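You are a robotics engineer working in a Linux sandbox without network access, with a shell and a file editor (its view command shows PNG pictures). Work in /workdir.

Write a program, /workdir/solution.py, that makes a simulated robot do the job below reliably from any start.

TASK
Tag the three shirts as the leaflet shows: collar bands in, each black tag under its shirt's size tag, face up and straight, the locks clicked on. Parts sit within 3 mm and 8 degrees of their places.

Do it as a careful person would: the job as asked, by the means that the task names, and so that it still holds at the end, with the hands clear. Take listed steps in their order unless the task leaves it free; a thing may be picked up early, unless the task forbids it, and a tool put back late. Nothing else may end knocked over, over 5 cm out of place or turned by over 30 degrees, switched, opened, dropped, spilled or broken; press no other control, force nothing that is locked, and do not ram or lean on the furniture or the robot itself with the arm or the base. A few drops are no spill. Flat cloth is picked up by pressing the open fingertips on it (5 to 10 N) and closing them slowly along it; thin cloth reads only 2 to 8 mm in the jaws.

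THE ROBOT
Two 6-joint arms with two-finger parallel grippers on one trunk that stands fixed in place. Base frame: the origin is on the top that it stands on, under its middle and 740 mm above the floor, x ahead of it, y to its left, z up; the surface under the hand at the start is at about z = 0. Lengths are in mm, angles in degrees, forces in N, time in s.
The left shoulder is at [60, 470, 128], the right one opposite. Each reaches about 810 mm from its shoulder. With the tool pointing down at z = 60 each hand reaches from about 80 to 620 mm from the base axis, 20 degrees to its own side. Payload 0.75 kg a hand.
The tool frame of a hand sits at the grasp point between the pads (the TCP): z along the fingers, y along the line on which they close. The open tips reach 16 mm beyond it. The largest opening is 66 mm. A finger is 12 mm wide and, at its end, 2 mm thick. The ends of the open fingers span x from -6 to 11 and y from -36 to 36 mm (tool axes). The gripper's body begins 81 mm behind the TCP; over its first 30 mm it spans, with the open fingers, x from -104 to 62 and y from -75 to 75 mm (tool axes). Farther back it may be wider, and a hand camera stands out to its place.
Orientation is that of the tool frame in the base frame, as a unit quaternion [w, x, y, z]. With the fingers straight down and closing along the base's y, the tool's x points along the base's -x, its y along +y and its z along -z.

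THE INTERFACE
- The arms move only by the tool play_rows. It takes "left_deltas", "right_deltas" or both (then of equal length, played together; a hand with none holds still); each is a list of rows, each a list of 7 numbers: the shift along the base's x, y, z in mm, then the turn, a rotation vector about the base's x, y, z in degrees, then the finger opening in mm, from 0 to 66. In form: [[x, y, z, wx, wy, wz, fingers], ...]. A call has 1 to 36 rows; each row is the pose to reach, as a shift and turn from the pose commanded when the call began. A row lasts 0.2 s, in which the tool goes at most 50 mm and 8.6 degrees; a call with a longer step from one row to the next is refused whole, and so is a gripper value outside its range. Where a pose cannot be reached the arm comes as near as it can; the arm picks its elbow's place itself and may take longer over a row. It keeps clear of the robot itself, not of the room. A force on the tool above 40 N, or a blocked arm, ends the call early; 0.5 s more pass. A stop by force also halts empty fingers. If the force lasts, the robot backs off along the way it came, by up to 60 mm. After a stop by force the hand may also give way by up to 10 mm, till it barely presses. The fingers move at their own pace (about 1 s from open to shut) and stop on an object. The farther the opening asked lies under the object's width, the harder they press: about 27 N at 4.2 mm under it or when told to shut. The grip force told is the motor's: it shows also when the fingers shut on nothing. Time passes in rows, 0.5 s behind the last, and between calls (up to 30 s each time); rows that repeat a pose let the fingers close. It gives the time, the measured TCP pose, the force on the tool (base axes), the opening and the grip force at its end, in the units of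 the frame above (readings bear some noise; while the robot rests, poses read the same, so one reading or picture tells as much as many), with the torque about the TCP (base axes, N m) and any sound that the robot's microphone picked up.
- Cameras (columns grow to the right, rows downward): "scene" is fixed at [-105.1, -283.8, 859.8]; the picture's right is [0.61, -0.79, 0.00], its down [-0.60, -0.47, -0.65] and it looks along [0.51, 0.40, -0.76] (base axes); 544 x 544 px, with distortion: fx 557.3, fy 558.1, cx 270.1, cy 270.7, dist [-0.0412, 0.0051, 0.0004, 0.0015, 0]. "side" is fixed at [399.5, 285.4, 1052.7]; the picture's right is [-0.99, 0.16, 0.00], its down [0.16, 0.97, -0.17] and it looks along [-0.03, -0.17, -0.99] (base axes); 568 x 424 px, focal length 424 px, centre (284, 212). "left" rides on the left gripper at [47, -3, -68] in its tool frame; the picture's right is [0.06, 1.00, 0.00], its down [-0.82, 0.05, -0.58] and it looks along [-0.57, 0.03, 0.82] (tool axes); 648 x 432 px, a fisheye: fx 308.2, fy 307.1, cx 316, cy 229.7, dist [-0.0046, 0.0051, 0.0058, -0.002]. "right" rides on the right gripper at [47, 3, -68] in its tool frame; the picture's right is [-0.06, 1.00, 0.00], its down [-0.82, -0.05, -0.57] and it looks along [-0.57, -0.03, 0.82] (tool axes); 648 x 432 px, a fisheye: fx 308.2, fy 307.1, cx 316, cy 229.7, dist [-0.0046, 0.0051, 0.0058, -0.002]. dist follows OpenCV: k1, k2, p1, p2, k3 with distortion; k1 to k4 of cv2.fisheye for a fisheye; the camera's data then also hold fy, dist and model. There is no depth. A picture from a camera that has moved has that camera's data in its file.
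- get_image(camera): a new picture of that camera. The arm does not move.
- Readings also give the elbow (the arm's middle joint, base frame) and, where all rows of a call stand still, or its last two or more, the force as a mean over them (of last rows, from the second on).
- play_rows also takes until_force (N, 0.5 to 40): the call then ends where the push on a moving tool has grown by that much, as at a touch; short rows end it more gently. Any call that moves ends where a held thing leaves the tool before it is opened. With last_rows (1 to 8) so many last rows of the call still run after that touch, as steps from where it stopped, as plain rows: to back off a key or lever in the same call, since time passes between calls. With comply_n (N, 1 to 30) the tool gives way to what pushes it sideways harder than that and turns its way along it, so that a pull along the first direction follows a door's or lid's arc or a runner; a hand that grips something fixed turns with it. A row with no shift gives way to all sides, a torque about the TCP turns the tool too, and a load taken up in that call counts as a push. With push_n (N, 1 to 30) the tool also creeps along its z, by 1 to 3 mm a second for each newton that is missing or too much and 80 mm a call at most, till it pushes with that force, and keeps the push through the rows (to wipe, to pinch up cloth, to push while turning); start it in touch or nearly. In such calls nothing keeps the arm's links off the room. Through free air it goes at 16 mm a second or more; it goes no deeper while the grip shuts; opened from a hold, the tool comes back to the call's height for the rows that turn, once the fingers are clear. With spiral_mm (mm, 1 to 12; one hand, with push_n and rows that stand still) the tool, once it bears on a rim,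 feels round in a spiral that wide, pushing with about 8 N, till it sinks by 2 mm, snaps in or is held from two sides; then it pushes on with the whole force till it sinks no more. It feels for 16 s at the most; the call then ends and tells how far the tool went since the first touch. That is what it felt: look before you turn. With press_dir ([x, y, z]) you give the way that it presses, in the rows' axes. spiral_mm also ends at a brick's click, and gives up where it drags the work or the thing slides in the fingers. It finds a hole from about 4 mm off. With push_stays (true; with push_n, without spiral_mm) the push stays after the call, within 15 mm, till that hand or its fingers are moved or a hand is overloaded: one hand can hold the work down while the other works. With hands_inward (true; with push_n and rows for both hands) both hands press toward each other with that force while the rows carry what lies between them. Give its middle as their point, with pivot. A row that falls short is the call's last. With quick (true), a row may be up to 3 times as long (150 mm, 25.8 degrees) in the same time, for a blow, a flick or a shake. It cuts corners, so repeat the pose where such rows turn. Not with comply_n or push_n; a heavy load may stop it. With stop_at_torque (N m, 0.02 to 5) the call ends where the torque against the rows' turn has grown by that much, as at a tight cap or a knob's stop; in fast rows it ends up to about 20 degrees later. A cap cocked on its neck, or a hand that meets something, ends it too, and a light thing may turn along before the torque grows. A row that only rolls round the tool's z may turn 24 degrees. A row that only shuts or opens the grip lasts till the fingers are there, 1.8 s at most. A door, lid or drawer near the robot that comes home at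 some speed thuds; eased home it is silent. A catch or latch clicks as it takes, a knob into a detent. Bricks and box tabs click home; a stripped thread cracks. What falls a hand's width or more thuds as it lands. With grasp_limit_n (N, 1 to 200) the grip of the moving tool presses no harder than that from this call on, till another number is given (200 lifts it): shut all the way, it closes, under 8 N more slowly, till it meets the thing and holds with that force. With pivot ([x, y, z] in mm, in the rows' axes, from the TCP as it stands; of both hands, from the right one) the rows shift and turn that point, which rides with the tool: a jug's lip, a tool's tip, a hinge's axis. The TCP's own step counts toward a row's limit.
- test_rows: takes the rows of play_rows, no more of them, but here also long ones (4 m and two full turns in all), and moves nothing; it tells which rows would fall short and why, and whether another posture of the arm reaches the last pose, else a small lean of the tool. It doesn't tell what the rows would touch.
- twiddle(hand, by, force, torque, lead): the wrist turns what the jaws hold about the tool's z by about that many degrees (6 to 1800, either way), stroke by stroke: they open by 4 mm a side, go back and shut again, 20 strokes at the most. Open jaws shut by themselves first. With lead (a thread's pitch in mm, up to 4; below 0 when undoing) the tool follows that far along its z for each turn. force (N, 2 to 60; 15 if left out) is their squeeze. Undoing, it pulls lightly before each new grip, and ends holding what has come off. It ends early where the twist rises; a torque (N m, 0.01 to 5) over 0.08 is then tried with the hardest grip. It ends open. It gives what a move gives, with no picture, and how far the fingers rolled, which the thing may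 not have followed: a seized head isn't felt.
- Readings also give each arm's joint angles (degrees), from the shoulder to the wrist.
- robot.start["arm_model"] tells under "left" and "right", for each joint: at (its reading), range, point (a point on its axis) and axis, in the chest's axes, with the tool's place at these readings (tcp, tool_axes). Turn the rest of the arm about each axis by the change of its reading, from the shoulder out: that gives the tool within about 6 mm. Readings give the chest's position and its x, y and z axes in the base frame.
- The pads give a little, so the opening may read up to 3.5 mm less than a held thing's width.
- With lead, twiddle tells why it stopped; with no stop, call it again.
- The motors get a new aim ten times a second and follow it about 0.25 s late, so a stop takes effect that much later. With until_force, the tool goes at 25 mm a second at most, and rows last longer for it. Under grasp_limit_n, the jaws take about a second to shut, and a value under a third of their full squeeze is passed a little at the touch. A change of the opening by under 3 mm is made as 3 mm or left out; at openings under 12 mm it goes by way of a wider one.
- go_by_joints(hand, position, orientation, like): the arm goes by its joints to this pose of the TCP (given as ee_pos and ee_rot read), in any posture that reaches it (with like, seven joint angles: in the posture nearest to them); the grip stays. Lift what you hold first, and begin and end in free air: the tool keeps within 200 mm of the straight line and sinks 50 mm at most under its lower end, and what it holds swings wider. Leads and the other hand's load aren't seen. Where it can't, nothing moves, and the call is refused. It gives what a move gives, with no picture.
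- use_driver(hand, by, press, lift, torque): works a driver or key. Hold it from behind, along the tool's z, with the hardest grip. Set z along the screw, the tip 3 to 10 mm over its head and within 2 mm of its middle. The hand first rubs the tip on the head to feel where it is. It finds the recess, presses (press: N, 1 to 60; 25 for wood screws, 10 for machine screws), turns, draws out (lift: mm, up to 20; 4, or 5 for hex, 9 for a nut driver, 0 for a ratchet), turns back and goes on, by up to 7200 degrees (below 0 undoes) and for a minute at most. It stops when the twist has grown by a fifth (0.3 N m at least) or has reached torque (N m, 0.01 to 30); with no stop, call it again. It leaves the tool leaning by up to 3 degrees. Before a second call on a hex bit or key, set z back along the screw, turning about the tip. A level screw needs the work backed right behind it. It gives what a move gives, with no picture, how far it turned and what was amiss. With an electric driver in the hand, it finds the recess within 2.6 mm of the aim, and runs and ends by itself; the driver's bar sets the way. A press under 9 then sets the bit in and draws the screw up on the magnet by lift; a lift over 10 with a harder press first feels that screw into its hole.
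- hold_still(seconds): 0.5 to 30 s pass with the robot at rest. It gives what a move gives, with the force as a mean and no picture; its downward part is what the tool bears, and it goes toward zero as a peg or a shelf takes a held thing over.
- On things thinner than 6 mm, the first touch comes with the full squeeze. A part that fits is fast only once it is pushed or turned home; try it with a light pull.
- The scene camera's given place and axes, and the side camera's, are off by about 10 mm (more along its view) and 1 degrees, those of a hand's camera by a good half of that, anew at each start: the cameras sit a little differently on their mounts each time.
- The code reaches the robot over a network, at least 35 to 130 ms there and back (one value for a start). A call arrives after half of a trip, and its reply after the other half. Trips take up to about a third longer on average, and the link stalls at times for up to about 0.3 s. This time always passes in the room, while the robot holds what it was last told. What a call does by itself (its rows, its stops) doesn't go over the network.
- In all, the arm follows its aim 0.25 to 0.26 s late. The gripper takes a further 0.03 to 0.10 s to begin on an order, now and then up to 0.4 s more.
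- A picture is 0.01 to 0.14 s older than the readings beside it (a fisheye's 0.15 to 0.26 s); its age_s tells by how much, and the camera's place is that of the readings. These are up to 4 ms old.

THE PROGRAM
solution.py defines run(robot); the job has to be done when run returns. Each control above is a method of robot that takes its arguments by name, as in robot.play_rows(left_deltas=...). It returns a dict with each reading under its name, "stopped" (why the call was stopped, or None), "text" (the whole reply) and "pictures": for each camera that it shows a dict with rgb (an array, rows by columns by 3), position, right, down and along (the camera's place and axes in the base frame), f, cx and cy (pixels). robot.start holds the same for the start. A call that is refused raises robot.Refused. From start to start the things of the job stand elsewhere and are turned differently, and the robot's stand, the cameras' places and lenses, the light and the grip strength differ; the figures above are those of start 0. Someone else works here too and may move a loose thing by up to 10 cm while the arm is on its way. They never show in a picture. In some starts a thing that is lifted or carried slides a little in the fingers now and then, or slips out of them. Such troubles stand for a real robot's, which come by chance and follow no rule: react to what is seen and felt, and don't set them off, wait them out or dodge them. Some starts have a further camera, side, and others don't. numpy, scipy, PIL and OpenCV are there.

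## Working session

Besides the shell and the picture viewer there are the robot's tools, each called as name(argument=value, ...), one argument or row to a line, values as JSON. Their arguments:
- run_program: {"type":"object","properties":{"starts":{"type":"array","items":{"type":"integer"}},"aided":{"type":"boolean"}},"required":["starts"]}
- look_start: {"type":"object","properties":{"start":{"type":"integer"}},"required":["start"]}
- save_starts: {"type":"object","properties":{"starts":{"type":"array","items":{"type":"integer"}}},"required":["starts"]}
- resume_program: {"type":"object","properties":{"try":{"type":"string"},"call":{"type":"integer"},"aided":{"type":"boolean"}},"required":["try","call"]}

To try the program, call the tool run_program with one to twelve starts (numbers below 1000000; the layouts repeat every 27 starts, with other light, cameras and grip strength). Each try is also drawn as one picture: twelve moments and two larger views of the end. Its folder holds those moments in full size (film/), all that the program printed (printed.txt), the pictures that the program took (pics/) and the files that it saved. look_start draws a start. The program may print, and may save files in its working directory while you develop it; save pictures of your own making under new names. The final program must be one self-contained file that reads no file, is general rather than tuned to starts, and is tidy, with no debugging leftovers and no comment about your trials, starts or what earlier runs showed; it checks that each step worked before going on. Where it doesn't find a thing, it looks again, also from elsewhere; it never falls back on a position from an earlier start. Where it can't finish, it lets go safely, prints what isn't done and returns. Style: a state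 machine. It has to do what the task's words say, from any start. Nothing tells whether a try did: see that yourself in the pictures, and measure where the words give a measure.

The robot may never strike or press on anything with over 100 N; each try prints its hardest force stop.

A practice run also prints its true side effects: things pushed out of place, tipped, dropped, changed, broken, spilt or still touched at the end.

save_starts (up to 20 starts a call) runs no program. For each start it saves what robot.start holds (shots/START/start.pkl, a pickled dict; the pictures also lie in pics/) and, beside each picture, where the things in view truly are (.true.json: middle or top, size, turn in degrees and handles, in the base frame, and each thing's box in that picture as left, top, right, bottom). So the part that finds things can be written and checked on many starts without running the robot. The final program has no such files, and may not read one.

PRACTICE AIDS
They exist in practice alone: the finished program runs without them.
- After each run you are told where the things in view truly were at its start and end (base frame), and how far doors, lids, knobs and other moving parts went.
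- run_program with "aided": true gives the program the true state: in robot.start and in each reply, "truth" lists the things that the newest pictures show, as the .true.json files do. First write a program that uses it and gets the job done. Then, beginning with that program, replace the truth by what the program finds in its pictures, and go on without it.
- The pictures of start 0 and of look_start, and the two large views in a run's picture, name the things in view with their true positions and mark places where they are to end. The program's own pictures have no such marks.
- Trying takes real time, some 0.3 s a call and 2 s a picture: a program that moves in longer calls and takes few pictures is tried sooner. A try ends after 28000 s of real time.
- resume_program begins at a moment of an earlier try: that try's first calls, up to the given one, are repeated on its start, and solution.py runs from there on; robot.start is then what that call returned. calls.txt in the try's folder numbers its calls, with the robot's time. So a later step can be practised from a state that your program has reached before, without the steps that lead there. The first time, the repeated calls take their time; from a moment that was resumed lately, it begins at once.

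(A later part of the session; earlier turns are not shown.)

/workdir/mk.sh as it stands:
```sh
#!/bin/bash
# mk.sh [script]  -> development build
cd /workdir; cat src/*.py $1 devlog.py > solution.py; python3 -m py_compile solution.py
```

```bash
cd /workdir && cat src/c_view.py src/d_calib.py; cat devlog.py; cat e14.py; cat pr.sh
```

```text
# ---------------------------------------------------------------- pictures
HUES = {6: (0.62, 0.20, 0.18), 4: (0.48, 0.39, 0.13), 8: (0.23, 0.48, 0.29), "kraft": (0.42, 0.34, 0.24),
        "blue": (0.23, 0.33, 0.44), "grey": (0.33, 0.34, 0.33)}  # the sizes' colours and others, as shares of red, green, blue


def camera_pose(picture):
    axes = np.array([picture["right"], picture["down"], picture["along"]], float).T
    return rigid(picture["position"], nearest_rotation(axes))


def sample(image, pixels):
    pixels = pixels.astype(np.float32)
    return cv2.remap(image, pixels[..., 0], pixels[..., 1], cv2.INTER_LINEAR, borderMode=cv2.BORDER_CONSTANT)


class View:
    """A hand camera's picture with its lens, its pose and a mask of what the fingers leave free."""

    def __init__(self, picture, pose, hand=None, gap=OPEN):
        self.image = np.asarray(picture["rgb"], np.float32)
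        self.pose, self.hand, self.joints = pose, hand, picture.get("joints")
        self.focal = np.array([picture["f"], picture.get("fy", picture["f"])], float)
        self.centre = np.array([picture["cx"], picture["cy"]], float)
        self.lens = np.array(picture["dist"], float)
        rows, columns = np.indices(self.image.shape[:2])
        self.free = (np.hypot(columns - self.centre[0], rows - self.centre[1]) < 322).astype(np.float32)
        if hand is not None:
            for side in (1, -1):
                self.hide(carry(hand, finger_hull(gap, side)))

    def project(self, points):
        local = carry(inverse(self.pose), points)
        radius = np.hypot(local[..., 0], local[..., 1]) + 1e-9
        angle = np.minimum(np.arctan2(radius, local[..., 2]), 1.5)
        bent = angle * np.polyval([*self.lens[3::-1], 1], angle ** 2)
        return local[..., :2] * (bent / radius)[..., None] * self.focal + self.centre

    def hide_part(self, kind, pose, rim=5):
        for hull in kind.hulls:
            self.hide(carry(pose, hull), rim)

    def hide(self, points, rim=5):
        """Masks the convex hull of these points."""
        hull = cv2.convexHull(np.round(self.project(points)).astype(np.int32))
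        cv2.fillConvexPoly(self.free, hull, 0)
        cv2.polylines(self.free, [hull], True, 0, rim)

    def normals(self, points, tangents):
        """Pixels of outline points, and the directions across the outline, to its right."""
        pixels = self.project(points)
        along = unit(self.project(points + 0.2 * tangents) - pixels)
        return pixels, np.stack([-along[..., 1], along[..., 0]], -1)

    def edges(self, pixels, normals, steps, reach, plain):
        """Seeks an edge within reach of each pixel: a given colour step or, for none, any (if plain, the inner colour's end).

        Returns the offsets along the normals, the edges' contrast, and which pixels were in sight.
        """
        offsets = np.arange(-reach - 4, reach + 4.01, 0.5)
        across = pixels[:, None] + offsets[None, :, None] * normals[:, None]
        along = np.stack([-normals[:, 1], normals[:, 0]], 1)[:, None]
        profile = sum(sample(self.image, across + k * along) for k in (-1.2, 0, 1.2)) / 3
        free = sample(self.free, across) > 0.99
        free, offsets = free[:, 5:-11] & free[:, 11:-5], offsets[8:-8]
        in_sight = free[:, len(offsets) // 2]
        change = profile[:, 10:-6] - profile[:, 6:-10]
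        contrast = np.einsum("nsc,nc->ns", change, unit(steps))
        merit = contrast.copy()
        border = ~steps.any(axis=1) & in_sight
        if border.any():
            inner = np.median(profile[border, :4].reshape(-1, 3), axis=0)
            strange = np.linalg.norm(profile[border] - inner, axis=2) / (0.25 * np.linalg.norm(inner) + 8)
            contrast[border] = np.linalg.norm(change[border], axis=2)
            merit[border] = np.sqrt(contrast[border]) / (1 + plain * ((strange[:, 1:-15] + strange[:, 3:-13]) / 2) ** 4)
        contrast, merit = contrast * free, merit * free * (1 - 0.3 * (offsets / reach) ** 2)
        each, best = np.arange(len(pixels)), np.clip(merit.argmax(1), 1, len(offsets) - 2)
        for _ in range(2):
            climb = (contrast[each, best + 1] > contrast[each, best]).astype(int)
            best = np.clip(best + climb - (contrast[each, best - 1] > contrast[each, best]), 1, len(offsets) - 2)
        low, peak, high = (contrast[each, best + k] for k in (-1, 0, 1))
        found = in_sight & free[each, best - 1] & free[each, best + 1] & (peak >= low) & (peak >= high)
        between = np.clip(0.5 * (low - high) / np.minimum(low - 2 * peak + high, -1e-6), -1, 1)
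        return offsets[best] + 0.5 * between, peak * found, in_sight

    def fit(self, shape, guess, spread, reach=10):
        """The pose near guess at which the shape's outline lies on the picture's edges.

        spread: how far guess may be off, about and along its own axes (degrees, mm).
        """
        stiffness = 1 / np.r_[np.radians(spread[:3]), spread[3:]] ** 2
        pose = guess
        for reach in [r for r in (20, 16, 12, 9, 6, 4, 3) if r <= reach] + [2.5, 2.5]:
            points, tangents, steps = shape.outline(inverse(pose) @ self.pose, reach)
            pixels, normals = self.normals(carry(pose, points), tangents @ pose[:3, :3].T)
            offsets, contrast, in_sight = self.edges(pixels, normals, steps, reach, shape.plain)
            seen = pixels + offsets[:, None] * normals
            for round_ in range(4):
                pixels = self.project(carry(pose, points))
                errors = ((seen - pixels) * normals).sum(1)
                slopes = np.stack([((self.project(carry(pose, points + 0.01 * axis)) - pixels) * normals).sum(1) * 100
                                   for axis in np.eye(3)], 1)
                slopes = np.hstack([np.cross(points, slopes), slopes])
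                weights = (contrast > 4) * np.minimum(contrast / 15, 1) / (1 + (errors / max(0.6, reach / (2 + round_))) ** 2) ** 2
                drift = inverse(guess) @ pose
                normal = slopes.T @ (slopes * weights[:, None]) + np.diag(stiffness)
                change = np.linalg.solve(normal, slopes.T @ (weights * errors)
                                         - stiffness * np.r_[turn_vector(drift[:3, :3]), drift[:3, 3]])
                pose = pose @ rigid(change[3:], turn(change[:3]))
        return Fit(pose, (contrast > 4) & (np.abs(errors) < 1), in_sight, np.linalg.inv(normal))

    def candidates(self, shape, guesses, count=4):
        """The few of many guessed poses at which the shape's outline meets the most edges."""
        points, tangents, steps = shape.outline(inverse(guesses[len(guesses) // 2]) @ self.pose, 12)
        soft = cv2.GaussianBlur(self.image, (0, 0), 1.5)
        scores = []
        for batch in np.array_split(guesses, math.ceil(len(guesses) / 1000)):
            turned = batch[:, :3, :3].transpose(0, 2, 1)
            pixels, normals = self.normals(points @ turned + batch[:, None, :3, 3], tangents @ turned)
            outer, inner = sample(soft, pixels + 3 * normals), sample(soft, pixels - 3 * normals)
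            change = (outer - inner) / (np.linalg.norm(outer + inner, axis=2, keepdims=True) + 40)
            merit = np.where(steps.any(axis=1), (change * unit(steps)).sum(2), np.linalg.norm(change, axis=2))
            free = sample(self.free, pixels + 4 * normals) * sample(self.free, pixels - 4 * normals)
            scores.append((np.clip(merit, -0.1, 0.1) * free).sum(1))
        chosen = []
        for pose in guesses[np.argsort(-np.concatenate(scores))[:400]]:
            if len(chosen) < count and all(np.abs(carry(pose, points) - carry(other, points)).max() > 6 for other in chosen):
                chosen.append(pose)
        return chosen

    def best(self, shape, guesses, spread):
        """The best fit that starts from one of the guessed poses."""
        fits = [self.fit(shape, pose, spread, 9) for pose in self.candidates(shape, guesses)]
        return max(fits, key=lambda fit: fit.hits * fit.share)

    def search(self, shape, guess, spread, span, yaws=(0,)):
        """Fits a shape that lies within span mm of guess, turned by about one of the yaws."""
        grid = 2.5 * np.arange(-(span // 2.5), span // 2.5 + 1)
        return self.best(shape, guess @ variations(grid, grid, yaws=yaws), spread)

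    def sweep(self, shape, height, yaws, count, scale=1.5):
        """The poses on a level plane, anywhere in sight, at which the shape's outline meets the most edges."""
        xs, ys = (self.pose[k, 3] + np.arange(low, high, scale) for k, low, high in ((0, -150, 400), (1, -330, 330)))
        pixels = self.project(np.stack([*np.meshgrid(xs, ys, indexing="ij"), np.full((len(xs), len(ys)), height)], -1))
        top = cv2.GaussianBlur(sample(self.image, pixels), (0, 0), 0.8)
        free = cv2.erode(sample(self.free, pixels), np.ones((5, 5), np.uint8))
        gain = (free / (np.linalg.norm(top, axis=2) + 20) / 4)[..., None]
        along_x, along_y = cv2.Sobel(top, -1, 0, 1) * gain, cv2.Sobel(top, -1, 1, 0) * gain
        margin, merits = 100, {}

        def merit(step, sector):
            if (step, sector) not in merits:
                change = along_x * math.cos(sector * math.pi / 8) + along_y * math.sin(sector * math.pi / 8)
                value = change @ unit(np.float32(step)) if any(step) else np.linalg.norm(change, axis=2)
                merits[step, sector] = np.pad(cv2.dilate(np.clip(value / 0.15, -1, 1), np.ones((3, 3), np.uint8)), margin)
            return merits[step, sector]

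        points, tangents, steps = shape.outline(place(z=100), 20)
        scores = np.zeros((len(yaws), len(xs), len(ys)), np.float32)
        for score, yaw in zip(scores, yaws):
            cells = np.round(carry(place(yaw=yaw), points)[:, :2] / scale).astype(int) + margin
            sectors = np.round((np.degrees(np.arctan2(-tangents[:, 0], tangents[:, 1])) + yaw) / 22.5).astype(int) % 16
            for (i, j), step, sector in zip(cells, steps, sectors):
                score += merit(tuple(step), sector)[i:i + len(xs), j:j + len(ys)]
        best, chosen, room = scores.max(0), [], round(12 / scale)
        for _ in range(count):
            i, j = np.unravel_index(best.argmax(), best.shape)
            chosen.append(place(xs[i], ys[j], height, yaws[scores[:, i, j].argmax()]))
            best[max(i - room, 0):i + room, max(j - room, 0):j + room] = -np.inf
        return chosen

    def unfold(self, points):
        """The brightness at a grid of points, and which of them are in sight."""
        pixels = self.project(points)
        return sample(np.sqrt(255 * self.image.mean(2)), pixels), sample(self.free, pixels) > 0.99

    def hue(self, points):
        """Names the colour at these points; None where most of them are out of sight."""
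        pixels = self.project(points)[None]
        free = sample(self.free, pixels)[0] > 0.99
        if free.mean() < 0.25:
            return None
        colour = np.median(sample(self.image, pixels)[0][free], axis=0) + 1
        name = min(HUES, key=lambda name: np.linalg.norm(colour / colour.sum() - HUES[name]))
        return name if name != "grey" else "black" if colour.sum() < 290 else "white"

    def shows(self, shape, pose):
        """Whether most of the shape's patches of colour are in sight, and all of those are right."""
        seen = [(self.hue(carry(pose, points)), hue) for points, hue in shape.marks]
        return 2 * sum(hue == wanted for hue, wanted in seen) >= len(seen) and all(hue in (wanted, None) for hue, wanted in seen)


class Fit:
    """A fitted pose, how many outline points met an edge, their share of those in sight, and its doubt."""

    def __init__(self, pose, hit, in_sight, covariance):
        self.pose, self.hit, self.in_sight, self.covariance = pose, hit, in_sight, covariance
        doubt = np.sqrt(np.diag(covariance))
        self.hits, self.share = int(hit.sum()), hit.sum() / max(in_sight.sum(), 1)
        self.tilt_doubt, self.doubt = math.degrees(max(doubt[:2])), max(doubt[3:])

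    def has(self, hits, share):
        return self.hits >= hits and self.share >= share


# ---------------------------------------------------------------- what the things look like

BORDER, LIGHTER, DARKER = np.zeros(3), np.ones(3), -np.ones(3)


def line(start, end, count, step, trim=1.2):
    """Outline points along a line; step is the colour on its right less that on its left, seen from above."""
    start, end = np.array(start, float), np.array(end, float)
    along = unit(end - start)
    return np.linspace(start + trim * along, end - trim * along, count), np.tile(along, (count, 1)), np.tile(step, (count, 1))


def oval(centre, x_radius, y_radius, count, step, first=0.0, last=360.0):
    angles = np.radians(first + (last - first) * (np.arange(count) + 0.5) / count)
    cos, sin, flat = np.cos(angles), np.sin(angles), np.zeros(count)
    return (centre + np.stack([x_radius * cos, y_radius * sin, flat], 1),
            unit(np.stack([-x_radius * sin, y_radius * cos, flat], 1)) * np.sign(last - first), np.tile(step, (count, 1)))


def join(parts):
    return tuple(np.vstack(column).astype(float) for column in zip(*parts))


def box(x0, x1, y0, y1, z, x_count, y_count, step, trim=1.5):
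    corners = [(x0, y0, z), (x1, y0, z), (x1, y1, z), (x0, y1, z), (x0, y0, z)]
    return join(line(a, b, count, step, trim) for a, b, count in zip(corners, corners[1:], (x_count, y_count) * 2))


class Shape:
    """A thing's outline (bold edges, and fine ones that count only in a narrow search) and its patches of colour."""
    plain = True

    def __init__(self, bold, fine=(), marks=()):
        self.bold, self.whole, self.marks = join(bold), join([*bold, *fine]), marks

    def outline(self, camera, reach):
        return self.whole if reach <= 3 else self.bold


def finger_hull(gap, side):
    """Points around one finger, in the hand's frame."""
    corners = [(-5, 0, 0), (5, 0, 0), (-5, 2.3, 0), (5, 2.3, 0), (13, 2.3, 22), (22.3, 4.6, 46), (34, 7.5, 76),
               (-9.6, 13.5, 26), (-14, 25, 50), (-20, 45, 70), (20, 60, 70), (-20, 25, 70)]
    return np.array([(x, side * (gap / 2 + y), z) for x, y, z in corners])


def finger_shape(gap):
    parts = []
    for side in (1, -1):
        outer = [(-9.66, 13.45, 26), (-4.54, 2.0, 0)]
        inner = [(-5, 0, 0), (5, 0, 0), (22.35, 4.64, 46)]
        for start, end, count in ((*outer, 16), (*inner[:2], 8), (*inner[1:], 24)):
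            ends = [(x, side * (gap / 2 + y), z) for x, y, z in (start, end)]
            parts.append(line(*ends[::side], count, LIGHTER, 1.5))
    return Shape(parts)


CLOTH = {6: (110, 125, 155), 4: (110, 175, 215), 8: (160, 190, 170)}
TRIM = {6: (20, 20, 50), 4: (50, 110, 160), 8: (15, 50, 35)}
SIZE_COLOUR = {6: (205, 55, 50), 4: (230, 185, 35), 8: (55, 150, 75)}
KRAFT, STICKER = np.array([190.0, 155.0, 105.0]), (-44.96, 57.45, 0.2)
SHIRT_TOP, PIN_HEIGHT, SHIRT_PITCH, COLLAR_AHEAD = 22.5, 16.5, 212.0, 45.7
TAG_WIDTH, TAG_HEAD, TAG_LENGTH = 55.0, 8.0, {"black": 90.0, 8: 82.0, 6: 78.0, 4: 74.0}
< truncated lines 270-284 >
...oth - (15, 15, 25)),
                  line((-125, -12.66, 0), (-12, -12.66, 0), 24, trim), line((-12, 12.66, 0), (-125, 12.66, 0), 24, trim),
                  box(55.76, 65.19, -6.15, 6.15, 0.5, 3, 4, DARKER), *flaps, *stripes])


def tag_shape(kind):
    """Origin at the hole, in the printed face, x from the foot to the head."""
    half, head, foot, corner = TAG_WIDTH / 2, TAG_HEAD, TAG_HEAD - TAG_LENGTH[kind], 5.5
    stripe = 0 if kind == "black" else 14
    parts = [line((foot + corner + stripe, -half, 0), (head - corner, -half, 0), 20, BORDER),
             line((head, corner - half, 0), (head, half - corner, 0), 12, BORDER),
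             line((head - corner, half, 0), (foot + corner + stripe, half, 0), 20, BORDER),
             line((foot, half - corner, 0), (foot, corner - half, 0), 12, BORDER)]
    for x, y, first in ((head - corner, corner - half, -90), (head - corner, half - corner, 0),
                        (foot + corner, half - corner, 90), (foot + corner, corner - half, 180)):
        parts.append(oval((x, y, 0), corner, corner, 2, BORDER, first, first + 90))
    if stripe:
        parts.append(box(foot + 5, foot + 19, -half, half, 0, 0, 12, KRAFT - SIZE_COLOUR[kind], 3))
    marks = [(oval((x, y, 0), 3, 4, 12, BORDER)[0], hue)
             for x, hue in ((foot + 12, kind), (-4, "kraft" if stripe else kind)) for y in (-20, 20)]
    return Shape(parts, [oval((0, 0, 0), 2.15, 2.15, 10, BORDER, 360, 0)], marks)


SHIRTS = {size: shirt_shape(size) for size in CLOTH}
TAGS = {kind: tag_shape(kind) for kind in TAG_LENGTH}


BAND_HEIGHT, BAND_RADII, BAND_WALL = 20.0, np.array([25.3, 32.5]), 0.8
LOCK_HEIGHT, LOCK_RADIUS = 14.0, 6.5


class BandShape:
    """A band's bright rim, which looks thicker from afar, and its foot; origin in the middle of the rim."""
    marks, plain = (), True

    def __init__(self, in_collar):
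        self.in_collar = in_collar

    def outline(self, camera, reach):
        half = math.hypot(BAND_WALL, np.linalg.norm(camera[:3, 3]) / 140) / 2
        parts = [oval((0, 0, 0), *(BAND_RADII + half), 48, DARKER), oval((0, 0, 0), *(BAND_RADII - half), 48, DARKER, 360, 0)]
        if reach <= 6:
            x, y = camera[:2, 3] / BAND_RADII
            facing, foot = math.degrees(math.atan2(y, x)), (0, 0, -BAND_HEIGHT)
            parts.append(oval(foot, *(BAND_RADII - BAND_WALL / 2), 20, BORDER, facing + 235, facing + 125))
            if not self.in_collar and math.hypot(x, y) > 1.2:
                wide = math.degrees(math.acos(1 / math.hypot(x, y))) - 12
                parts.append(oval(foot, *(BAND_RADII + BAND_WALL / 2), 20, BORDER, facing - wide, facing + wide))
        return join(parts)


class LockShape:
    """A white cylinder's silhouette; origin in the middle of its top, which is its brightest part unless shaded."""
    marks = [(oval((0, 0, 0), radius, radius, 10, BORDER)[0], "white") for radius in (1.0, 4.3)]

    def __init__(self, shaded):
        self.plain = not shaded

    def outline(self, camera, reach):
        top, foot, radius = np.zeros(3), np.array([0, 0, -LOCK_HEIGHT]), LOCK_RADIUS
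        if reach > 12:
            return oval(top, radius, radius, 24, DARKER)
        x, y = camera[:2, 3]
        facing = math.degrees(math.atan2(y, x))
        half = math.degrees(math.acos(min(0.95, radius / (math.hypot(x, y) + 1e-6))))
        left, right = (radius * np.array([math.cos(a), math.sin(a), 0]) for a in np.radians([facing - half, facing + half]))
        parts = [oval(top, radius, radius, 20, BORDER, facing + half, facing + 360 - half),
                 line(left, left + foot, 4, BORDER, 2), line(right + foot, right, 4, BORDER, 2),
                 oval(foot, radius, radius, 12, BORDER, facing - half, facing + half)]
        return join(parts + [oval(top, radius, radius, 10, DARKER, facing - half, facing + half)] * self.plain)


BAND, SEATED_BAND, LOCK, HELD_LOCK = BandShape(False), BandShape(True), LockShape(False), LockShape(True)


class Print:
    """What a tag's face looks like, taken from a picture of it, so that it can be found however it lies."""
    SCALE = 2.0  # pixels per mm

    def __init__(self, view, pose, foot):
        self.points = self.grid(foot + 1, TAG_HEAD - 1, 1 - TAG_WIDTH / 2, TAG_WIDTH / 2 - 1, 0)
        self.grey, self.free = view.unfold(carry(pose, self.points))
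        self.spots, self.looks = self.features(self.grey, self.free, self.points)

    def grid(self, x0, x1, y0, y1, z):
        xs, ys = np.meshgrid(np.arange(x0, x1, 1 / self.SCALE), np.arange(y0, y1, 1 / self.SCALE), indexing="ij")
        return np.stack([xs, ys, np.full_like(xs, z)], -1)

    @staticmethod
    def features(grey, free, points):
        """The places of a picture's features, and their descriptions."""
        keys, looks = cv2.SIFT_create(contrastThreshold=0.02).detectAndCompute(np.uint8(grey), np.uint8(free))
        return np.array([points[round(key.pt[1]), round(key.pt[0])] for key in keys]), looks

    def likeness(self, view, pose):
        """How well the picture at this pose correlates with the print."""
        grey, free = view.unfold(carry(pose, self.points))
        both = free & self.free
        if both.mean() < 0.5:
            return 0.0
        details = [(cv2.GaussianBlur(image, (0, 0), 2) - cv2.GaussianBlur(image, (0, 0), 12))[both] for image in (grey, self.grey)]
        return np.corrcoef(*details)[0, 1]

    def sightings(self, view):
        """Rough poses at which the picture shows this print."""
        x, y = view.pose[:2, 3]
        level = self.grid(x - 80, x + 240, y - 170, y + 170, SHIRT_TOP)
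        spots, looks = self.features(*view.unfold(level), level)
        if min(len(spots), len(self.spots)) < 8:
            return
        matches = [match for match in cv2.BFMatcher().match(looks, self.looks) if match.distance < 300]
        own, seen = self.spots[[match.trainIdx for match in matches]], spots[[match.queryIdx for match in matches]]
        for _ in range(6):
            starts = seen - own
            crowds = np.linalg.norm(starts[:, None] - starts, axis=2) < 18
            if not len(crowds) or crowds.sum(1).max() < 6:
                return
            crowd = crowds[crowds.sum(1).argmax()]
            _, agree = cv2.estimateAffine2D(own[crowd, :2], seen[crowd, :2], ransacReprojThreshold=1.5)
            crowd[crowd] = agree.ravel() > 0 if agree.any() else True
            yield self.pose_of(view, own[crowd], seen[crowd])
            own, seen = own[~crowd], seen[~crowd]

    @staticmethod
    def pose_of(view, own, seen):
        """The pose, not far from level, that puts these points of the print where they are seen."""
        middle, pixels = own.mean(0), view.project(seen)

        def pose(values):
            return rigid(seen.mean(0) + values[3:], turn(values[:3])) @ place(*-middle)

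        def misses(values):
            return np.r_[(view.project(carry(pose(values), own)) - pixels).ravel(), values / [0.3, 0.3, 1, 30, 30, 12]]

        return pose(least_squares(misses, np.zeros(6), loss="soft_l1").x)


# ---------------------------------------------------------------- calibration

OFFSET_SPREAD = np.radians([1.2, 0.5, 0.5, 2.3, 1.4, 2.8])
MOVE_SPREAD = np.r_[np.radians([0.25, 0.25, 0.25]), 1.0, 1.0, 1.0]


def find_fingers(hand, pictures):
    """Fits the open fingers in the hand's pictures, which tells how the camera sits on the hand."""
    brightest = dict(pictures[0], rgb=np.max([picture["rgb"] for picture in pictures], axis=0))
    grid = np.arange(-21, 21.1, 1.5)
    guesses = variations(grid[2:-2], grid[4:-4], grid)
    return View(brightest, hand.mount).best(finger_shape(OPEN), guesses, (0.35, 0.35, 0.35, 10, 10, 10))


class OffsetFilter:
    """A Kalman filter for the errors of both arms' joint readings, fed by looks at the shirts, which lie level."""

    def __init__(self, hands):
        self.hands = list(hands)
        self.values = np.zeros(12 + 3 * len(SHIRTS))  # the offsets of each arm, then x, y and yaw of each shirt
        self.covariance = np.diag(np.r_[OFFSET_SPREAD, OFFSET_SPREAD, np.zeros(3 * len(SHIRTS))] ** 2)

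    def learn(self, hand, view, size, fit):
        """Takes in a shirt's fit; returns the shirt's pose as seen, by the corrected readings."""
        arm, shirt = 6 * self.hands.index(hand) + np.arange(6), 12 + 3 * list(SHIRTS).index(size) + np.arange(3)
        seen = inverse(view.hand) @ fit.pose

        def miss(values):
            x, y, yaw = values[shirt]
            pose = inverse(place(x, y, SHIRT_TOP, yaw)) @ forward(hand.side, view.joints + values[arm]) @ TIP_IN_TOOL @ seen
            return np.r_[turn_vector(pose[:3, :3]), pose[:3, 3]]

        def linearised():
            error = miss(self.values)
            slopes = np.stack([(miss(self.values + 1e-4 * axis) - error) / 1e-4 for axis in np.eye(len(self.values))], 1)
            return error, slopes, np.linalg.inv(slopes @ self.covariance @ slopes.T + fit.covariance + np.diag(MOVE_SPREAD ** 2))

        error, slopes, weight = linearised()
        if error @ weight @ error > 30:  # the shirt is new, or has been moved
            pose = hand.pose_at(view.joints) @ seen
            self.values[shirt] = *pose[:2, 3], yaw_of(pose)
            self.covariance[shirt, :] = self.covariance[:, shirt] = 0
            self.covariance[shirt, shirt] = 100 ** 2
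            error, slopes, weight = linearised()
        note("filter", round(error @ weight @ error, 1))
        if error @ weight @ error < 30:
            gain = self.covariance @ slopes.T @ weight
            self.values -= gain @ error
            self.covariance -= gain @ slopes @ self.covariance
            for k, each in enumerate(self.hands):
                each.offsets = self.values[6 * k:6 * k + 6].copy()
        return hand.pose_at(view.joints) @ seen


# ================================================================ development only
import pickle, traceback, time as _time
np.set_printoptions(precision=2, suppress=True, linewidth=170)
DEV = dict(calls=[], views=[], fits=[], notes=[])
def show(p): return np.r_[p[:3,3],yaw_of(p),np.degrees(p[0,2]),np.degrees(p[1,2])]
def _strip(r):
    r = dict(r)
    if r.get('pictures'):
        r['pictures'] = {k: {a: b for a, b in v.items() if a != 'rgb'} for k, v in r['pictures'].items()}
    return r
class Spy:
    def __init__(s, robot): s._r = robot; s.start = robot.start; s.Refused = robot.Refused; DEV['start'] = _strip(robot.start)
    def __getattr__(s, name):
        f = getattr(s._r, name)
        def g(**kw):
            if len(DEV['calls']) > 1500: raise SystemError('too many calls')
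            cut = False
            if name == 'play_rows' and DEV.get('countdown') is not None:
                key = next(k for k in kw if k.endswith('_deltas')); rows = kw[key]; n = DEV['countdown']
                if rows[-1][6] > 1: DEV['countdown'] = None
                elif n >= len(rows): DEV['countdown'] -= len(rows)
                else:
                    rows = (rows + rows[-1:] * 4)[:n + 4]
                    kw = dict(kw); kw[key] = [r if i < n else r[:6] + [66.0] for i, r in enumerate(rows)]; cut = True; DEV['countdown'] = None
            r = f(**kw)
            if cut: r = dict(r, stopped='HARNESS: the held thing left the tool'); r[key[:-7] + '_finger_gap'] = 0.0
            DEV['calls'].append((name, kw, _strip(r)))
            if name == 'get_image':
                for p in r['pictures'].values(): p['call'] = len(DEV['calls'])
                DEV['truth'] = r.get('truth')
            return r
        return g
_vi = View.__init__
def _vinit(s, picture, pose, hand=None, gap=OPEN):
    _vi(s, picture, pose, hand, gap); s.id = len(DEV['views'])
    DEV['views'].append(dict(pic={a: b for a, b in picture.items() if a != 'rgb'}, pose=pose, hand=hand, gap=gap, hidden=[]))
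View.__init__ = _vinit
_vh = View.hide
def _vhide(s, points, rim=5):
    _vh(s, points, rim)
    if hasattr(s, 'id'): DEV['views'][s.id]['hidden'].append((np.array(points), rim))
View.hide = _vhide
def _name(shape):
    for k, v in globals().items():
        if v is shape and k.isupper(): return k
        if isinstance(v, dict) and k.isupper() and k != 'DEV':
            for a, b in v.items():
                if b is shape: return f'{k}[{a!r}]'
_depth = [0]
def _wrapfit(fn):
    def g(s, shape, guess, *a, **k):
        _depth[0] += 1
        try: f = fn(s, shape, guess, *a, **k)
        finally: _depth[0] -= 1
        if not _depth[0] and f is not None and hasattr(s, 'id'):
            DEV['fits'].append(dict(view=s.id, shape=_name(shape), guess=guess if guess.ndim == 2 else guess[len(guess) // 2], args=a, kw=k, fn=fn.__name__, pose=f.pose, hit=f.hit, in_sight=f.in_sight, hits=f.hits, share=f.share, doubt=f.doubt, tilt_doubt=f.tilt_doubt))
        return f
    return g
View.fit = _wrapfit(View.fit); View.search = _wrapfit(View.search); View.best = _wrapfit(View.best)
def things(robot, name):
    return sorted([t for t in robot.start['truth'] if name in t['name']], key=lambda t: -t['centre'][1])
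def now(name): return [(t['name'], t['centre'], t['yaw'], t['tilt']) for t in DEV.get('truth') or [] if name in t['name']]
_run = run
def run(robot):
    try: _run(Spy(robot))
    except Exception: print(traceback.format_exc()[-1000:])
    finally:
        pickle.dump(DEV, open('log.pkl', 'wb')); open('notes.txt', 'w').write('\n'.join(DEV['notes']) + '\n')
def note(what, *a):
    def f(x):
        if isinstance(x, Fit): return f'hits {x.hits} share {x.share:.2f} doubt {x.doubt:.2f}/{x.tilt_doubt:.2f}'
        if isinstance(x, Leg): return f'{x.hand.side} grip {show(x.grip).round(0)} turn {yaw_of(x.turned):.0f} -> {x.shirt.size} {show(x.spot)[:4].round(0)} final {x.final}'
        if isinstance(x, np.ndarray) and x.shape == (4, 4): return str(show(x).round(1))
        return str(x)
    a = list(a)
    if what == 'gap' and 'TROUBLE' in globals(): DEV['countdown'] = TROUBLE(a[1])
    if len(a) == 3 and isinstance(a[1], Fit): a[2] = inverse(a[2]) @ a[1].pose
    if what == 'check':
        names = dict(collar='band', black='black', size='size', lock='lock'); p = DEV['fits'][-1]['pose']
        a += [[t[1:] for t in now(names[a[0].split()[0]]) if math.dist(t[1][:2], p[:2, 3]) < 60]]
    DEV['notes'].append(' '.join([f'c{len(DEV["calls"])} v{len(DEV["views"])-1}', what, *map(f, a)]))
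_print = print
def print(*a):
    note('PRINT', *a); _print(*a)
import random
def TROUBLE(name):
    n = DEV.setdefault('troubled', {}); n[name] = n.get(name, 0) + 1
    if 'tag' in name and n[name] <= (4 if 'black' in name else 1) and random.random() < 0.85:
        return random.choice([random.randint(5, 36), random.randint(15, 30), random.randint(18, 36), random.randint(22, 85)])
del STEPS[3]
#!/bin/bash
# pr.sh run-glob [grep pattern]
for d in /workdir/runs/$1; do echo "== $d"; grep -E "${2:-.}" $d/notes.txt | sed -E 's/  +/ /g; s/\[ /[/g; s/ \]/]/g; s/ hits / h/; s/ share / s/; s/ doubt / d/' | cut -c1-${W:-150}; done
```

```bash
cd /workdir && ./mk.sh && cp solution.py sol_ctx7a.py && ls runs | tail -5 && grep -n "" runs/039_start3/notes.txt | sed -E 's/  +/ /g; s/\[ /[/g; s/ \]/]/g; s/ hits / h/; s/ share / s/; s/ doubt / d/' | grep -vE "filter| shirt " | awk -F'[: ]' '{c=substr($2,2)+0; if (c>=180 && c<=275) print}' | cut -c1-170; cat sheet.py | head -40
```

```text
038_start3
039_start21
039_start22
039_start24
039_start3
126:c184 v71 found black tag h73 s0.89 d0.38/1.19 [318.1 -159.6 25.4 5.2 -0.5 -0.1]
129:c186 v73 check black tag h64 s0.93 d0.36/0.83 [1.2 0.8 -0.4 -0.2 -0.3 0.2] [([277.0, -168.0, 25.0], -86.0, 0)]
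130:c186 v73 choose black tag left grip [-37. 0. -6. -0. -16. 0.] turn -0 -> 6 [0. 0. 3. -0.] final True
131:c189 v74 part black tag h69 s1.00 d0.39/0.83 [0. 1.6 3.1 0.3 -0.4 0.2]
132:c191 v75 part black tag h79 s0.96 d0.14/0.53 [-0.5 -0. 0.5 -0.1 -0.1 0.1]
133:c193 v75 gap 54.7 black tag 0.0
134:c195 v76 held black tag h58 s0.83 d0.15/0.53 [-0.1 -0.1 -0.1 0.2 0. -0.2]
135:c196 v76 PRINT Setback: the left arm was stopped: HARNESS: the held thing left the tool
136:c210 v82 found black tag h74 s0.90 d0.54/0.62 [415.3 250.3 6.6 0.9 27.9 0.5]
137:c210 v82 choose black tag left grip [-37. 0. -6. -0. -16. 0.] turn -0 -> 6 [0. 0. 3. -0.] final True
138:c212 v83 part black tag h38 s0.46 d0.69/1.58 [-7.7 14.8 2.3 -5.8 1.3 -1.3]
139:c212 v83 PRINT Setback: the black tag is not where it was
140:c214 v85 found black tag h51 s0.80 d0.85/1.39 [467.8 332.9 6.8 -3.9 -1.7 2.6]
141:c214 v85 choose black tag left grip [-49. 0. -6. -0. -2. 0.] turn -0 -> 6 [0. 0. 3. -0.] final True
142:c216 v86 part black tag h67 s0.82 d0.50/1.36 [0.4 3.5 -2.3 0.4 0.2 3.4]
143:c218 v87 part black tag h55 s0.67 d0.37/1.36 [-0.2 0.6 0. -0.2 -0.6 0.8]
144:c218 v87 drag black tag [468.3 336.9 4.3 -3.8 -1.9 6.8] 0 13 [520.3 352.9 4.3 -3.8 -1.9 6.8]
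145:c220 v88 part black tag h63 s0.77 d0.35/1.21 [0.1 -0.3 -0.3 0.2 -0. 0.7]
146:c229 v90 found black tag h54 s0.89 d1.54/2.12 [477.9 336.4 3.2 -3.9 -1.5 -1.4]
147:c229 v90 drag black tag [477.9 336.4 3.2 -3.9 -1.5 -1.4] 0 11 [521.9 352.4 3.2 -3.9 -1.5 -1.4]
148:c232 v91 part black tag h81 s0.99 d0.21/0.85 [-0.4 0.8 -0.4 0. 0.8 1.2]
149:c242 v93 found black tag h62 s1.00 d1.32/1.73 [482.7 338.4 2.2 -4.4 -0.6 -0.4]
150:c242 v93 drag black tag [482.7 338.4 2.2 -4.4 -0.6 -0.4] 0 9 [518.7 342.4 2.2 -4.4 -0.6 -0.4]
151:c244 v94 part black tag h82 s1.00 d0.20/0.83 [-0.8 0.5 0.5 0.1 0.1 -0.]
152:c253 v96 found black tag h56 s0.85 d1.44/2.09 [487.2 338.2 3. -4.9 -0.5 8.4]
153:c253 v96 drag black tag [487.2 338.2 3. -4.9 -0.5 8.4] 0 8 [519.2 350.2 3. -4.9 -0.5 8.4]
154:c255 v97 part black tag h66 s0.80 d0.35/1.69 [-0.7 1.8 0.6 0.2 -0.2 -0.]
155:c264 v99 found black tag h73 s0.99 d0.53/1.50 [494.1 338.9 2.3 -5.7 -0.7 -0.5]
156:c264 v99 drag black tag [494.1 338.9 2.3 -5.7 -0.7 -0.5] 0 8 [518.1 350.9 2.3 -5.7 -0.7 -0.5]
157:c266 v100 part black tag h80 s0.98 d0.20/0.78 [-0.4 0.8 0.5 0.1 0.1 0.2]
158:c275 v102 found black tag h66 s0.87 d0.74/2.89 [496. 343. 2.8 -5.7 -1.2 7.1]
159:c275 v102 drag black tag [496. 343. 2.8 -5.7 -1.2 7.1] 0 6 [520. 343. 2.8 -5.7 -1.2 7.1]
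from off import *
R=Run(sys.argv[1]); ids=[int(a) for a in sys.argv[2:]]
R.sheet(ids,'v/a.png',2 if len(ids)<=4 else 3,1,1.0 if len(ids)<=4 else 0.75)
```

run_program(
  starts=[1,5,14],
  aided=true,
)

```text
start 1: the program ran to its end; ended at 797 s after 397 calls; force stops 0; side effects: none; picture: runs/040_start1/film.png
truly, at the start (base frame, mm): shirt board middle [310.0, 56.0, 20.0], turned -90.0 degrees; collar band middle [231.0, 477.0, 10.0], turned -110.0 degrees; black hang tag middle [499.0, 350.0, 14.0], turned -90.0 degrees; size six tag middle [501.0, 104.0, 14.0], turned -90.0 degrees; collar band middle [331.0, 462.0, 10.0], turned -88.0 degrees; black hang tag middle [499.0, 186.0, 14.0], turned -90.0 degrees; size four tag middle [503.0, -60.0, 14.0], turned -90.0 degrees; collar band middle [415.0, 487.0, 10.0], turned -85.0 degrees; black hang tag middle [499.0, 22.0, 14.0], turned -90.0 degrees; size eight tag middle [499.0, 268.0, 14.0], turned -90.0 degrees; tag lock middle [520.0, -140.0, 12.0], turned 90.0 degrees; tag lock middle [484.0, -182.0, 12.0], turned 90.0 degrees; tag lock middle [520.0, -224.0, 12.0], turned 90.0 degrees; tag rack middle [502.0, 70.0, 7.0], turned -90.0 degrees; tagging leaflet middle [666.0, 51.0, 133.0], turned -92.0 degrees; eyelet middle [370.0, -425.0, 8.0], turned 90.0 degrees
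truly, at the end (base frame, mm): shirt board middle [310.0, 56.0, 20.0], turned -90.0 degrees; collar band middle [393.0, 54.0, 32.0], turned -92.0 degrees; black hang tag middle [310.0, 269.0, 25.0], turned -90.0 degrees; size six tag middle [316.0, 269.0, 25.0], turned -91.0 degrees; collar band middle [392.0, -157.0, 32.0], turned -91.0 degrees; black hang tag middle [309.0, 55.0, 25.0], turned -90.0 degrees; size four tag middle [318.0, 56.0, 25.0], turned -90.0 degrees; collar band middle [394.0, 269.0, 32.0], turned -90.0 degrees; black hang tag middle [307.0, -157.0, 25.0], turned -90.0 degrees; size eight tag middle [312.0, -158.0, 25.0], turned -91.0 degrees; tag lock middle [348.0, 268.0, 35.0], turned 90.0 degrees; tag lock middle [347.0, 55.0, 35.0], turned 109.0 degrees; tag lock middle [345.0, -158.0, 35.0], turned 89.0 degrees; thumb nut middle [310.0, -425.0, 7.0], turned 90.0 degrees; thumb nut middle [250.0, -425.0, 7.0], turned 90.0 degrees; eyelet middle [370.0, -425.0, 8.0], turned 90.0 degrees
Shirt 6 is tagged.
Shirt 4 is tagged.
Shirt 8 is tagged.

start 5: the program ran to its end; ended at 849 s after 418 calls; force stops 0; side effects: none; picture: runs/040_start5/film.png
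truly, at the start (base frame, mm): shirt board middle [280.0, 66.0, 20.0], turned -96.0 degrees; collar band middle [194.0, 463.0, 10.0], turned -108.0 degrees; black hang tag middle [517.0, 361.0, 14.0], turned -91.0 degrees; size six tag middle [516.0, 115.0, 14.0], turned -91.0 degrees; collar band middle [306.0, 505.0, 10.0], turned -89.0 degrees; black hang tag middle [515.0, 197.0, 14.0], turned -91.0 degrees; size four tag middle [517.0, -49.0, 14.0], turned -91.0 degrees; collar band middle [450.0, 482.0, 10.0], turned -74.0 degrees; black hang tag middle [513.0, 33.0, 14.0], turned -91.0 degrees; size eight tag middle [516.0, 279.0, 14.0], turned -91.0 degrees; tag lock middle [533.0, -129.0, 12.0], turned 89.0 degrees; tag lock middle [496.0, -171.0, 12.0], turned 89.0 degrees; tag lock middle [532.0, -213.0, 12.0], turned 89.0 degrees; tag rack middle [517.0, 81.0, 7.0], turned -91.0 degrees; tagging leaflet middle [688.0, 109.0, 133.0], turned -92.0 degrees; thumb nut middle [310.0, -425.0, 7.0], turned 90.0 degrees
truly, at the end (base frame, mm): shirt board middle [280.0, 66.0, 20.0], turned -96.0 degrees; collar band middle [340.0, -155.0, 32.0], turned -99.0 degrees; black hang tag middle [302.0, 278.0, 25.0], turned -96.0 degrees; size six tag middle [308.0, 276.0, 25.0], turned -96.0 degrees; collar band middle [385.0, 268.0, 32.0], turned -94.0 degrees; black hang tag middle [280.0, 66.0, 25.0], turned -96.0 degrees; size four tag middle [287.0, 64.0, 25.0], turned -96.0 degrees; collar band middle [363.0, 57.0, 32.0], turned -97.0 degrees; black hang tag middle [258.0, -146.0, 25.0], turned -96.0 degrees; size eight tag middle [262.0, -145.0, 25.0], turned -96.0 degrees; tag lock middle [339.0, 274.0, 37.0], turned 81.0 degrees; tag lock middle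 [317.0, 62.0, 35.0], turned 104.0 degrees; tag lock middle [295.0, -150.0, 35.0], turned 80.0 degrees; thumb nut middle [310.0, -425.0, 7.0], turned 90.0 degrees; thumb nut middle [250.0, -425.0, 7.0], turned 90.0 degrees; eyelet middle [370.0, -425.0, 8.0], turned 90.0 degrees
Shirt 6 is tagged.
Shirt 4 is tagged.
Shirt 8 is tagged.

start 14: the program ran to its end; ended at 804 s after 408 calls; force stops 0; side effects: none; picture: runs/040_start14/film.png
truly, at the start (base frame, mm): shirt board middle [278.0, 60.0, 20.0], turned -87.0 degrees; collar band middle [231.0, 449.0, 10.0], turned -98.0 degrees; black hang tag middle [510.0, 398.0, 14.0], turned -93.0 degrees; size six tag middle [501.0, 152.0, 14.0], turned -93.0 degrees; collar band middle [315.0, 495.0, 10.0], turned -94.0 degrees; black hang tag middle [503.0, 234.0, 14.0], turned -93.0 degrees; size four tag middle [496.0, -12.0, 14.0], turned -93.0 degrees; collar band middle [396.0, 496.0, 10.0], turned -86.0 degrees; black hang tag middle [495.0, 70.0, 14.0], turned -93.0 degrees; size eight tag middle [507.0, 316.0, 14.0], turned -93.0 degrees; tag lock middle [509.0, -92.0, 12.0], turned 87.0 degrees; tag lock middle [471.0, -133.0, 12.0], turned 87.0 degrees; tag lock middle [505.0, -176.0, 12.0], turned 87.0 degrees; tag rack middle [501.0, 118.0, 7.0], turned -93.0 degrees; tagging leaflet middle [683.0, 95.0, 133.0], turned -89.0 degrees; eyelet middle [370.0, -425.0, 8.0], turned 90.0 degrees
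truly, at the end (base frame, mm): shirt board middle [278.0, 60.0, 20.0], turned -87.0 degrees; collar band middle [373.0, -148.0, 32.0], turned -87.0 degrees; black hang tag middle [266.0, 274.0, 25.0], turned -87.0 degrees; size six tag middle [272.0, 274.0, 25.0], turned -87.0 degrees; collar band middle [350.0, 277.0, 32.0], turned -87.0 degrees; black hang tag middle [279.0, 60.0, 25.0], turned -87.0 degrees; size four tag middle [285.0, 62.0, 25.0], turned -87.0 degrees; collar band middle [361.0, 65.0, 32.0], turned -87.0 degrees; black hang tag middle [289.0, -152.0, 25.0], turned -87.0 degrees; size eight tag middle [293.0, -151.0, 25.0], turned -87.0 degrees; tag lock middle [303.0, 275.0, 35.0], turned 89.0 degrees; tag lock middle [315.0, 62.0, 35.0], turned 89.0 degrees; tag lock middle [327.0, -150.0, 35.0], turned 80.0 degrees; thumb nut middle [310.0, -425.0, 7.0], turned 90.0 degrees; thumb nut middle [250.0, -425.0, 7.0], turned 90.0 degrees; eyelet middle [370.0, -425.0, 8.0], turned 90.0 degrees
Shirt 6 is tagged.
Shirt 4 is tagged.
Shirt 8 is tagged.
```

```bash
cd /workdir && grep -nE "lock|bear|cap|PRINT|unsettled" runs/040_start5/notes.txt | sed -E 's/  +/ /g; s/\[ /[/g; s/ \]/]/g; s/ hits / h/; s/ share / s/; s/ doubt / d/' | grep -v "spot " | cut -c1-190
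```

```text
220:c302 v109 choose lock right grip [0. 0. -9. -0. -16. 0.] turn -0 -> 4 [-60. -58. 13. -0.] final False
221:c304 v110 part lock h46 s0.92 d1.29/0.48 [2.4 -0.7 -2.9 0. -0. -0.]
222:c306 v111 part lock h46 s0.92 d0.70/0.46 [1.1 0.4 -0.5 -0. -0.1 0.]
223:c310 v111 gap 12.2 lock 0.0
224:c312 v112 held lock h19 s1.00 d0.80/1.93 [0.7 -0.2 0.7 0. 0. 0.]
225:c314 v113 held lock h19 s1.00 d0.70/1.93 [-0.1 -0. 0. 0. 0. 0.]
228:c320 v113 choose lock left grip [0. 0. -9. -0. -16. 0.] turn -0 -> 6 [0. 0. 20. -0.] final True
229:c324 v114 part lock h47 s0.94 d1.08/0.47 [-1.1 0.9 -0.5 -0. 0.1 -0.]
230:c326 v115 part lock h45 s0.90 d0.59/0.46 [0.4 0.1 -0.2 -0. 0.1 -0.]
231:c329 v115 gap 12.2 lock 0.0
232:c331 v116 held lock h19 s1.00 d0.67/1.94 [0.6 0.2 0.3 0. -0.1 -0.]
233:c333 v117 held lock h17 s0.89 d0.74/1.94 [0.2 -0. -0.3 -0. 0. -0.]
236:c335 v118 held lock h12 s0.67 d0.82/1.98 [-1.6 0.1 2. -0. 0.1 -0.]
239:c337 v118 cap [1.24 0.22 4.39] [-1.1 0.3 -2.2]
240:c340 v118 bear 12 [0.12 -0.02 0.71] [-4.5 3.6 15.3] 
241:c341 v118 bear 17 [0.22 0.08 0.51] [0.4 -2. 19.8] 
242:c342 v118 bear 22 [-0. 0.39 0.21] [-3.1 1.2 20.7] 
243:c343 v118 bear 27 [0.19 0.6 -0.99] [-3.4 2.7 22.] 
244:c344 v118 bear 32 [-0.35 0.34 -3.7] [-0.9 0.1 28.2] snap
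247:c351 v120 check lock h48 s0.96 d0.45/0.10 [0.2 -0.1 1.4 -0.2 0. -0.] [([339.0, 274.0, 37.0], 81.0, 0)]
251:c353 v122 choose lock right grip [0. 0. -9. -0. -16. 0.] turn -0 -> 8 [0. 0. 20. -0.] final True
252:c356 v123 part lock h45 s0.90 d1.24/0.48 [2.4 -0.9 -2.6 0. -0. -0.1]
253:c358 v124 part lock h48 s0.96 d0.67/0.45 [0.7 0.4 -0.5 -0. -0.1 0.]
254:c361 v124 gap 12.0 lock 0.0
255:c363 v125 held lock h19 s1.00 d0.73/1.94 [0.3 0.7 0.5 -0. 0.1 -0.1]
256:c365 v126 held lock h17 s0.89 d0.73/1.94 [-0.2 0. 0.1 0. 0. 0.]
259:c367 v127 held lock h18 s1.00 d0.74/1.94 [-0. 0. 0. 0. 0.1 0.]
262:c373 v127 cap [0.75 -0.07 7.11] [-0.2 -0.8 -1.]
263:c376 v127 bear 12 [0.57 -0.41 -0.39] [-5.2 -7.7 12.2] 
264:c377 v127 bear 17 [0.51 -0.3 -0.53] [-3.5 -3.5 15.7] 
265:c378 v127 bear 22 [0.74 -0.01 -1.77] [-3.3 -7. 16.9] snap
268:c385 v129 check lock h44 s0.88 d0.48/0.10 [0.1 -0. 0.1 -0. 0. -0.] [([295.0, -150.0, 35.0], 80.0, 0)]
272:c387 v131 choose lock right grip [0. 0. -9. -0. -16. 0.] turn -0 -> 4 [0. 0. 20. 20.] final True
273:c389 v132 part lock h46 s0.92 d1.24/0.47 [2.1 -0.4 -2.9 0. -0. -0.]
274:c391 v133 part lock h47 s0.94 d0.63/0.45 [0.9 -0.1 -0.4 0. -0. -0.]
275:c395 v133 gap 12.2 lock 0.0
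276:c397 v134 held lock h18 s0.95 d0.68/1.93 [-0.3 0.7 0.8 -0. 0.1 -0.1]
277:c399 v135 held lock h19 s0.95 d0.69/1.94 [-0.2 -0.1 0.3 -0. 0.1 -0.]
280:c401 v136 held lock h16 s0.80 d0.73/1.94 [0.3 -0. -0.4 0. -0.1 -0.]
283:c404 v136 cap [2.03 0.31 5.17] [-4.5 -11. -4.2]
284:c407 v136 bear 12 [0.87 0.78 -1.91] [6.1 12.1 15.7] snap
287:c414 v138 check lock h40 s0.80 d0.47/0.10 [0.1 0. -0. 20.4 0. -0.] [([317.0, 62.0, 35.0], 104.0, 0)]
291:c418 v140 PRINT Shirt 6 is tagged.
292:c418 v140 PRINT Shirt 4 is tagged.
293:c418 v140 PRINT Shirt 8 is tagged.
```

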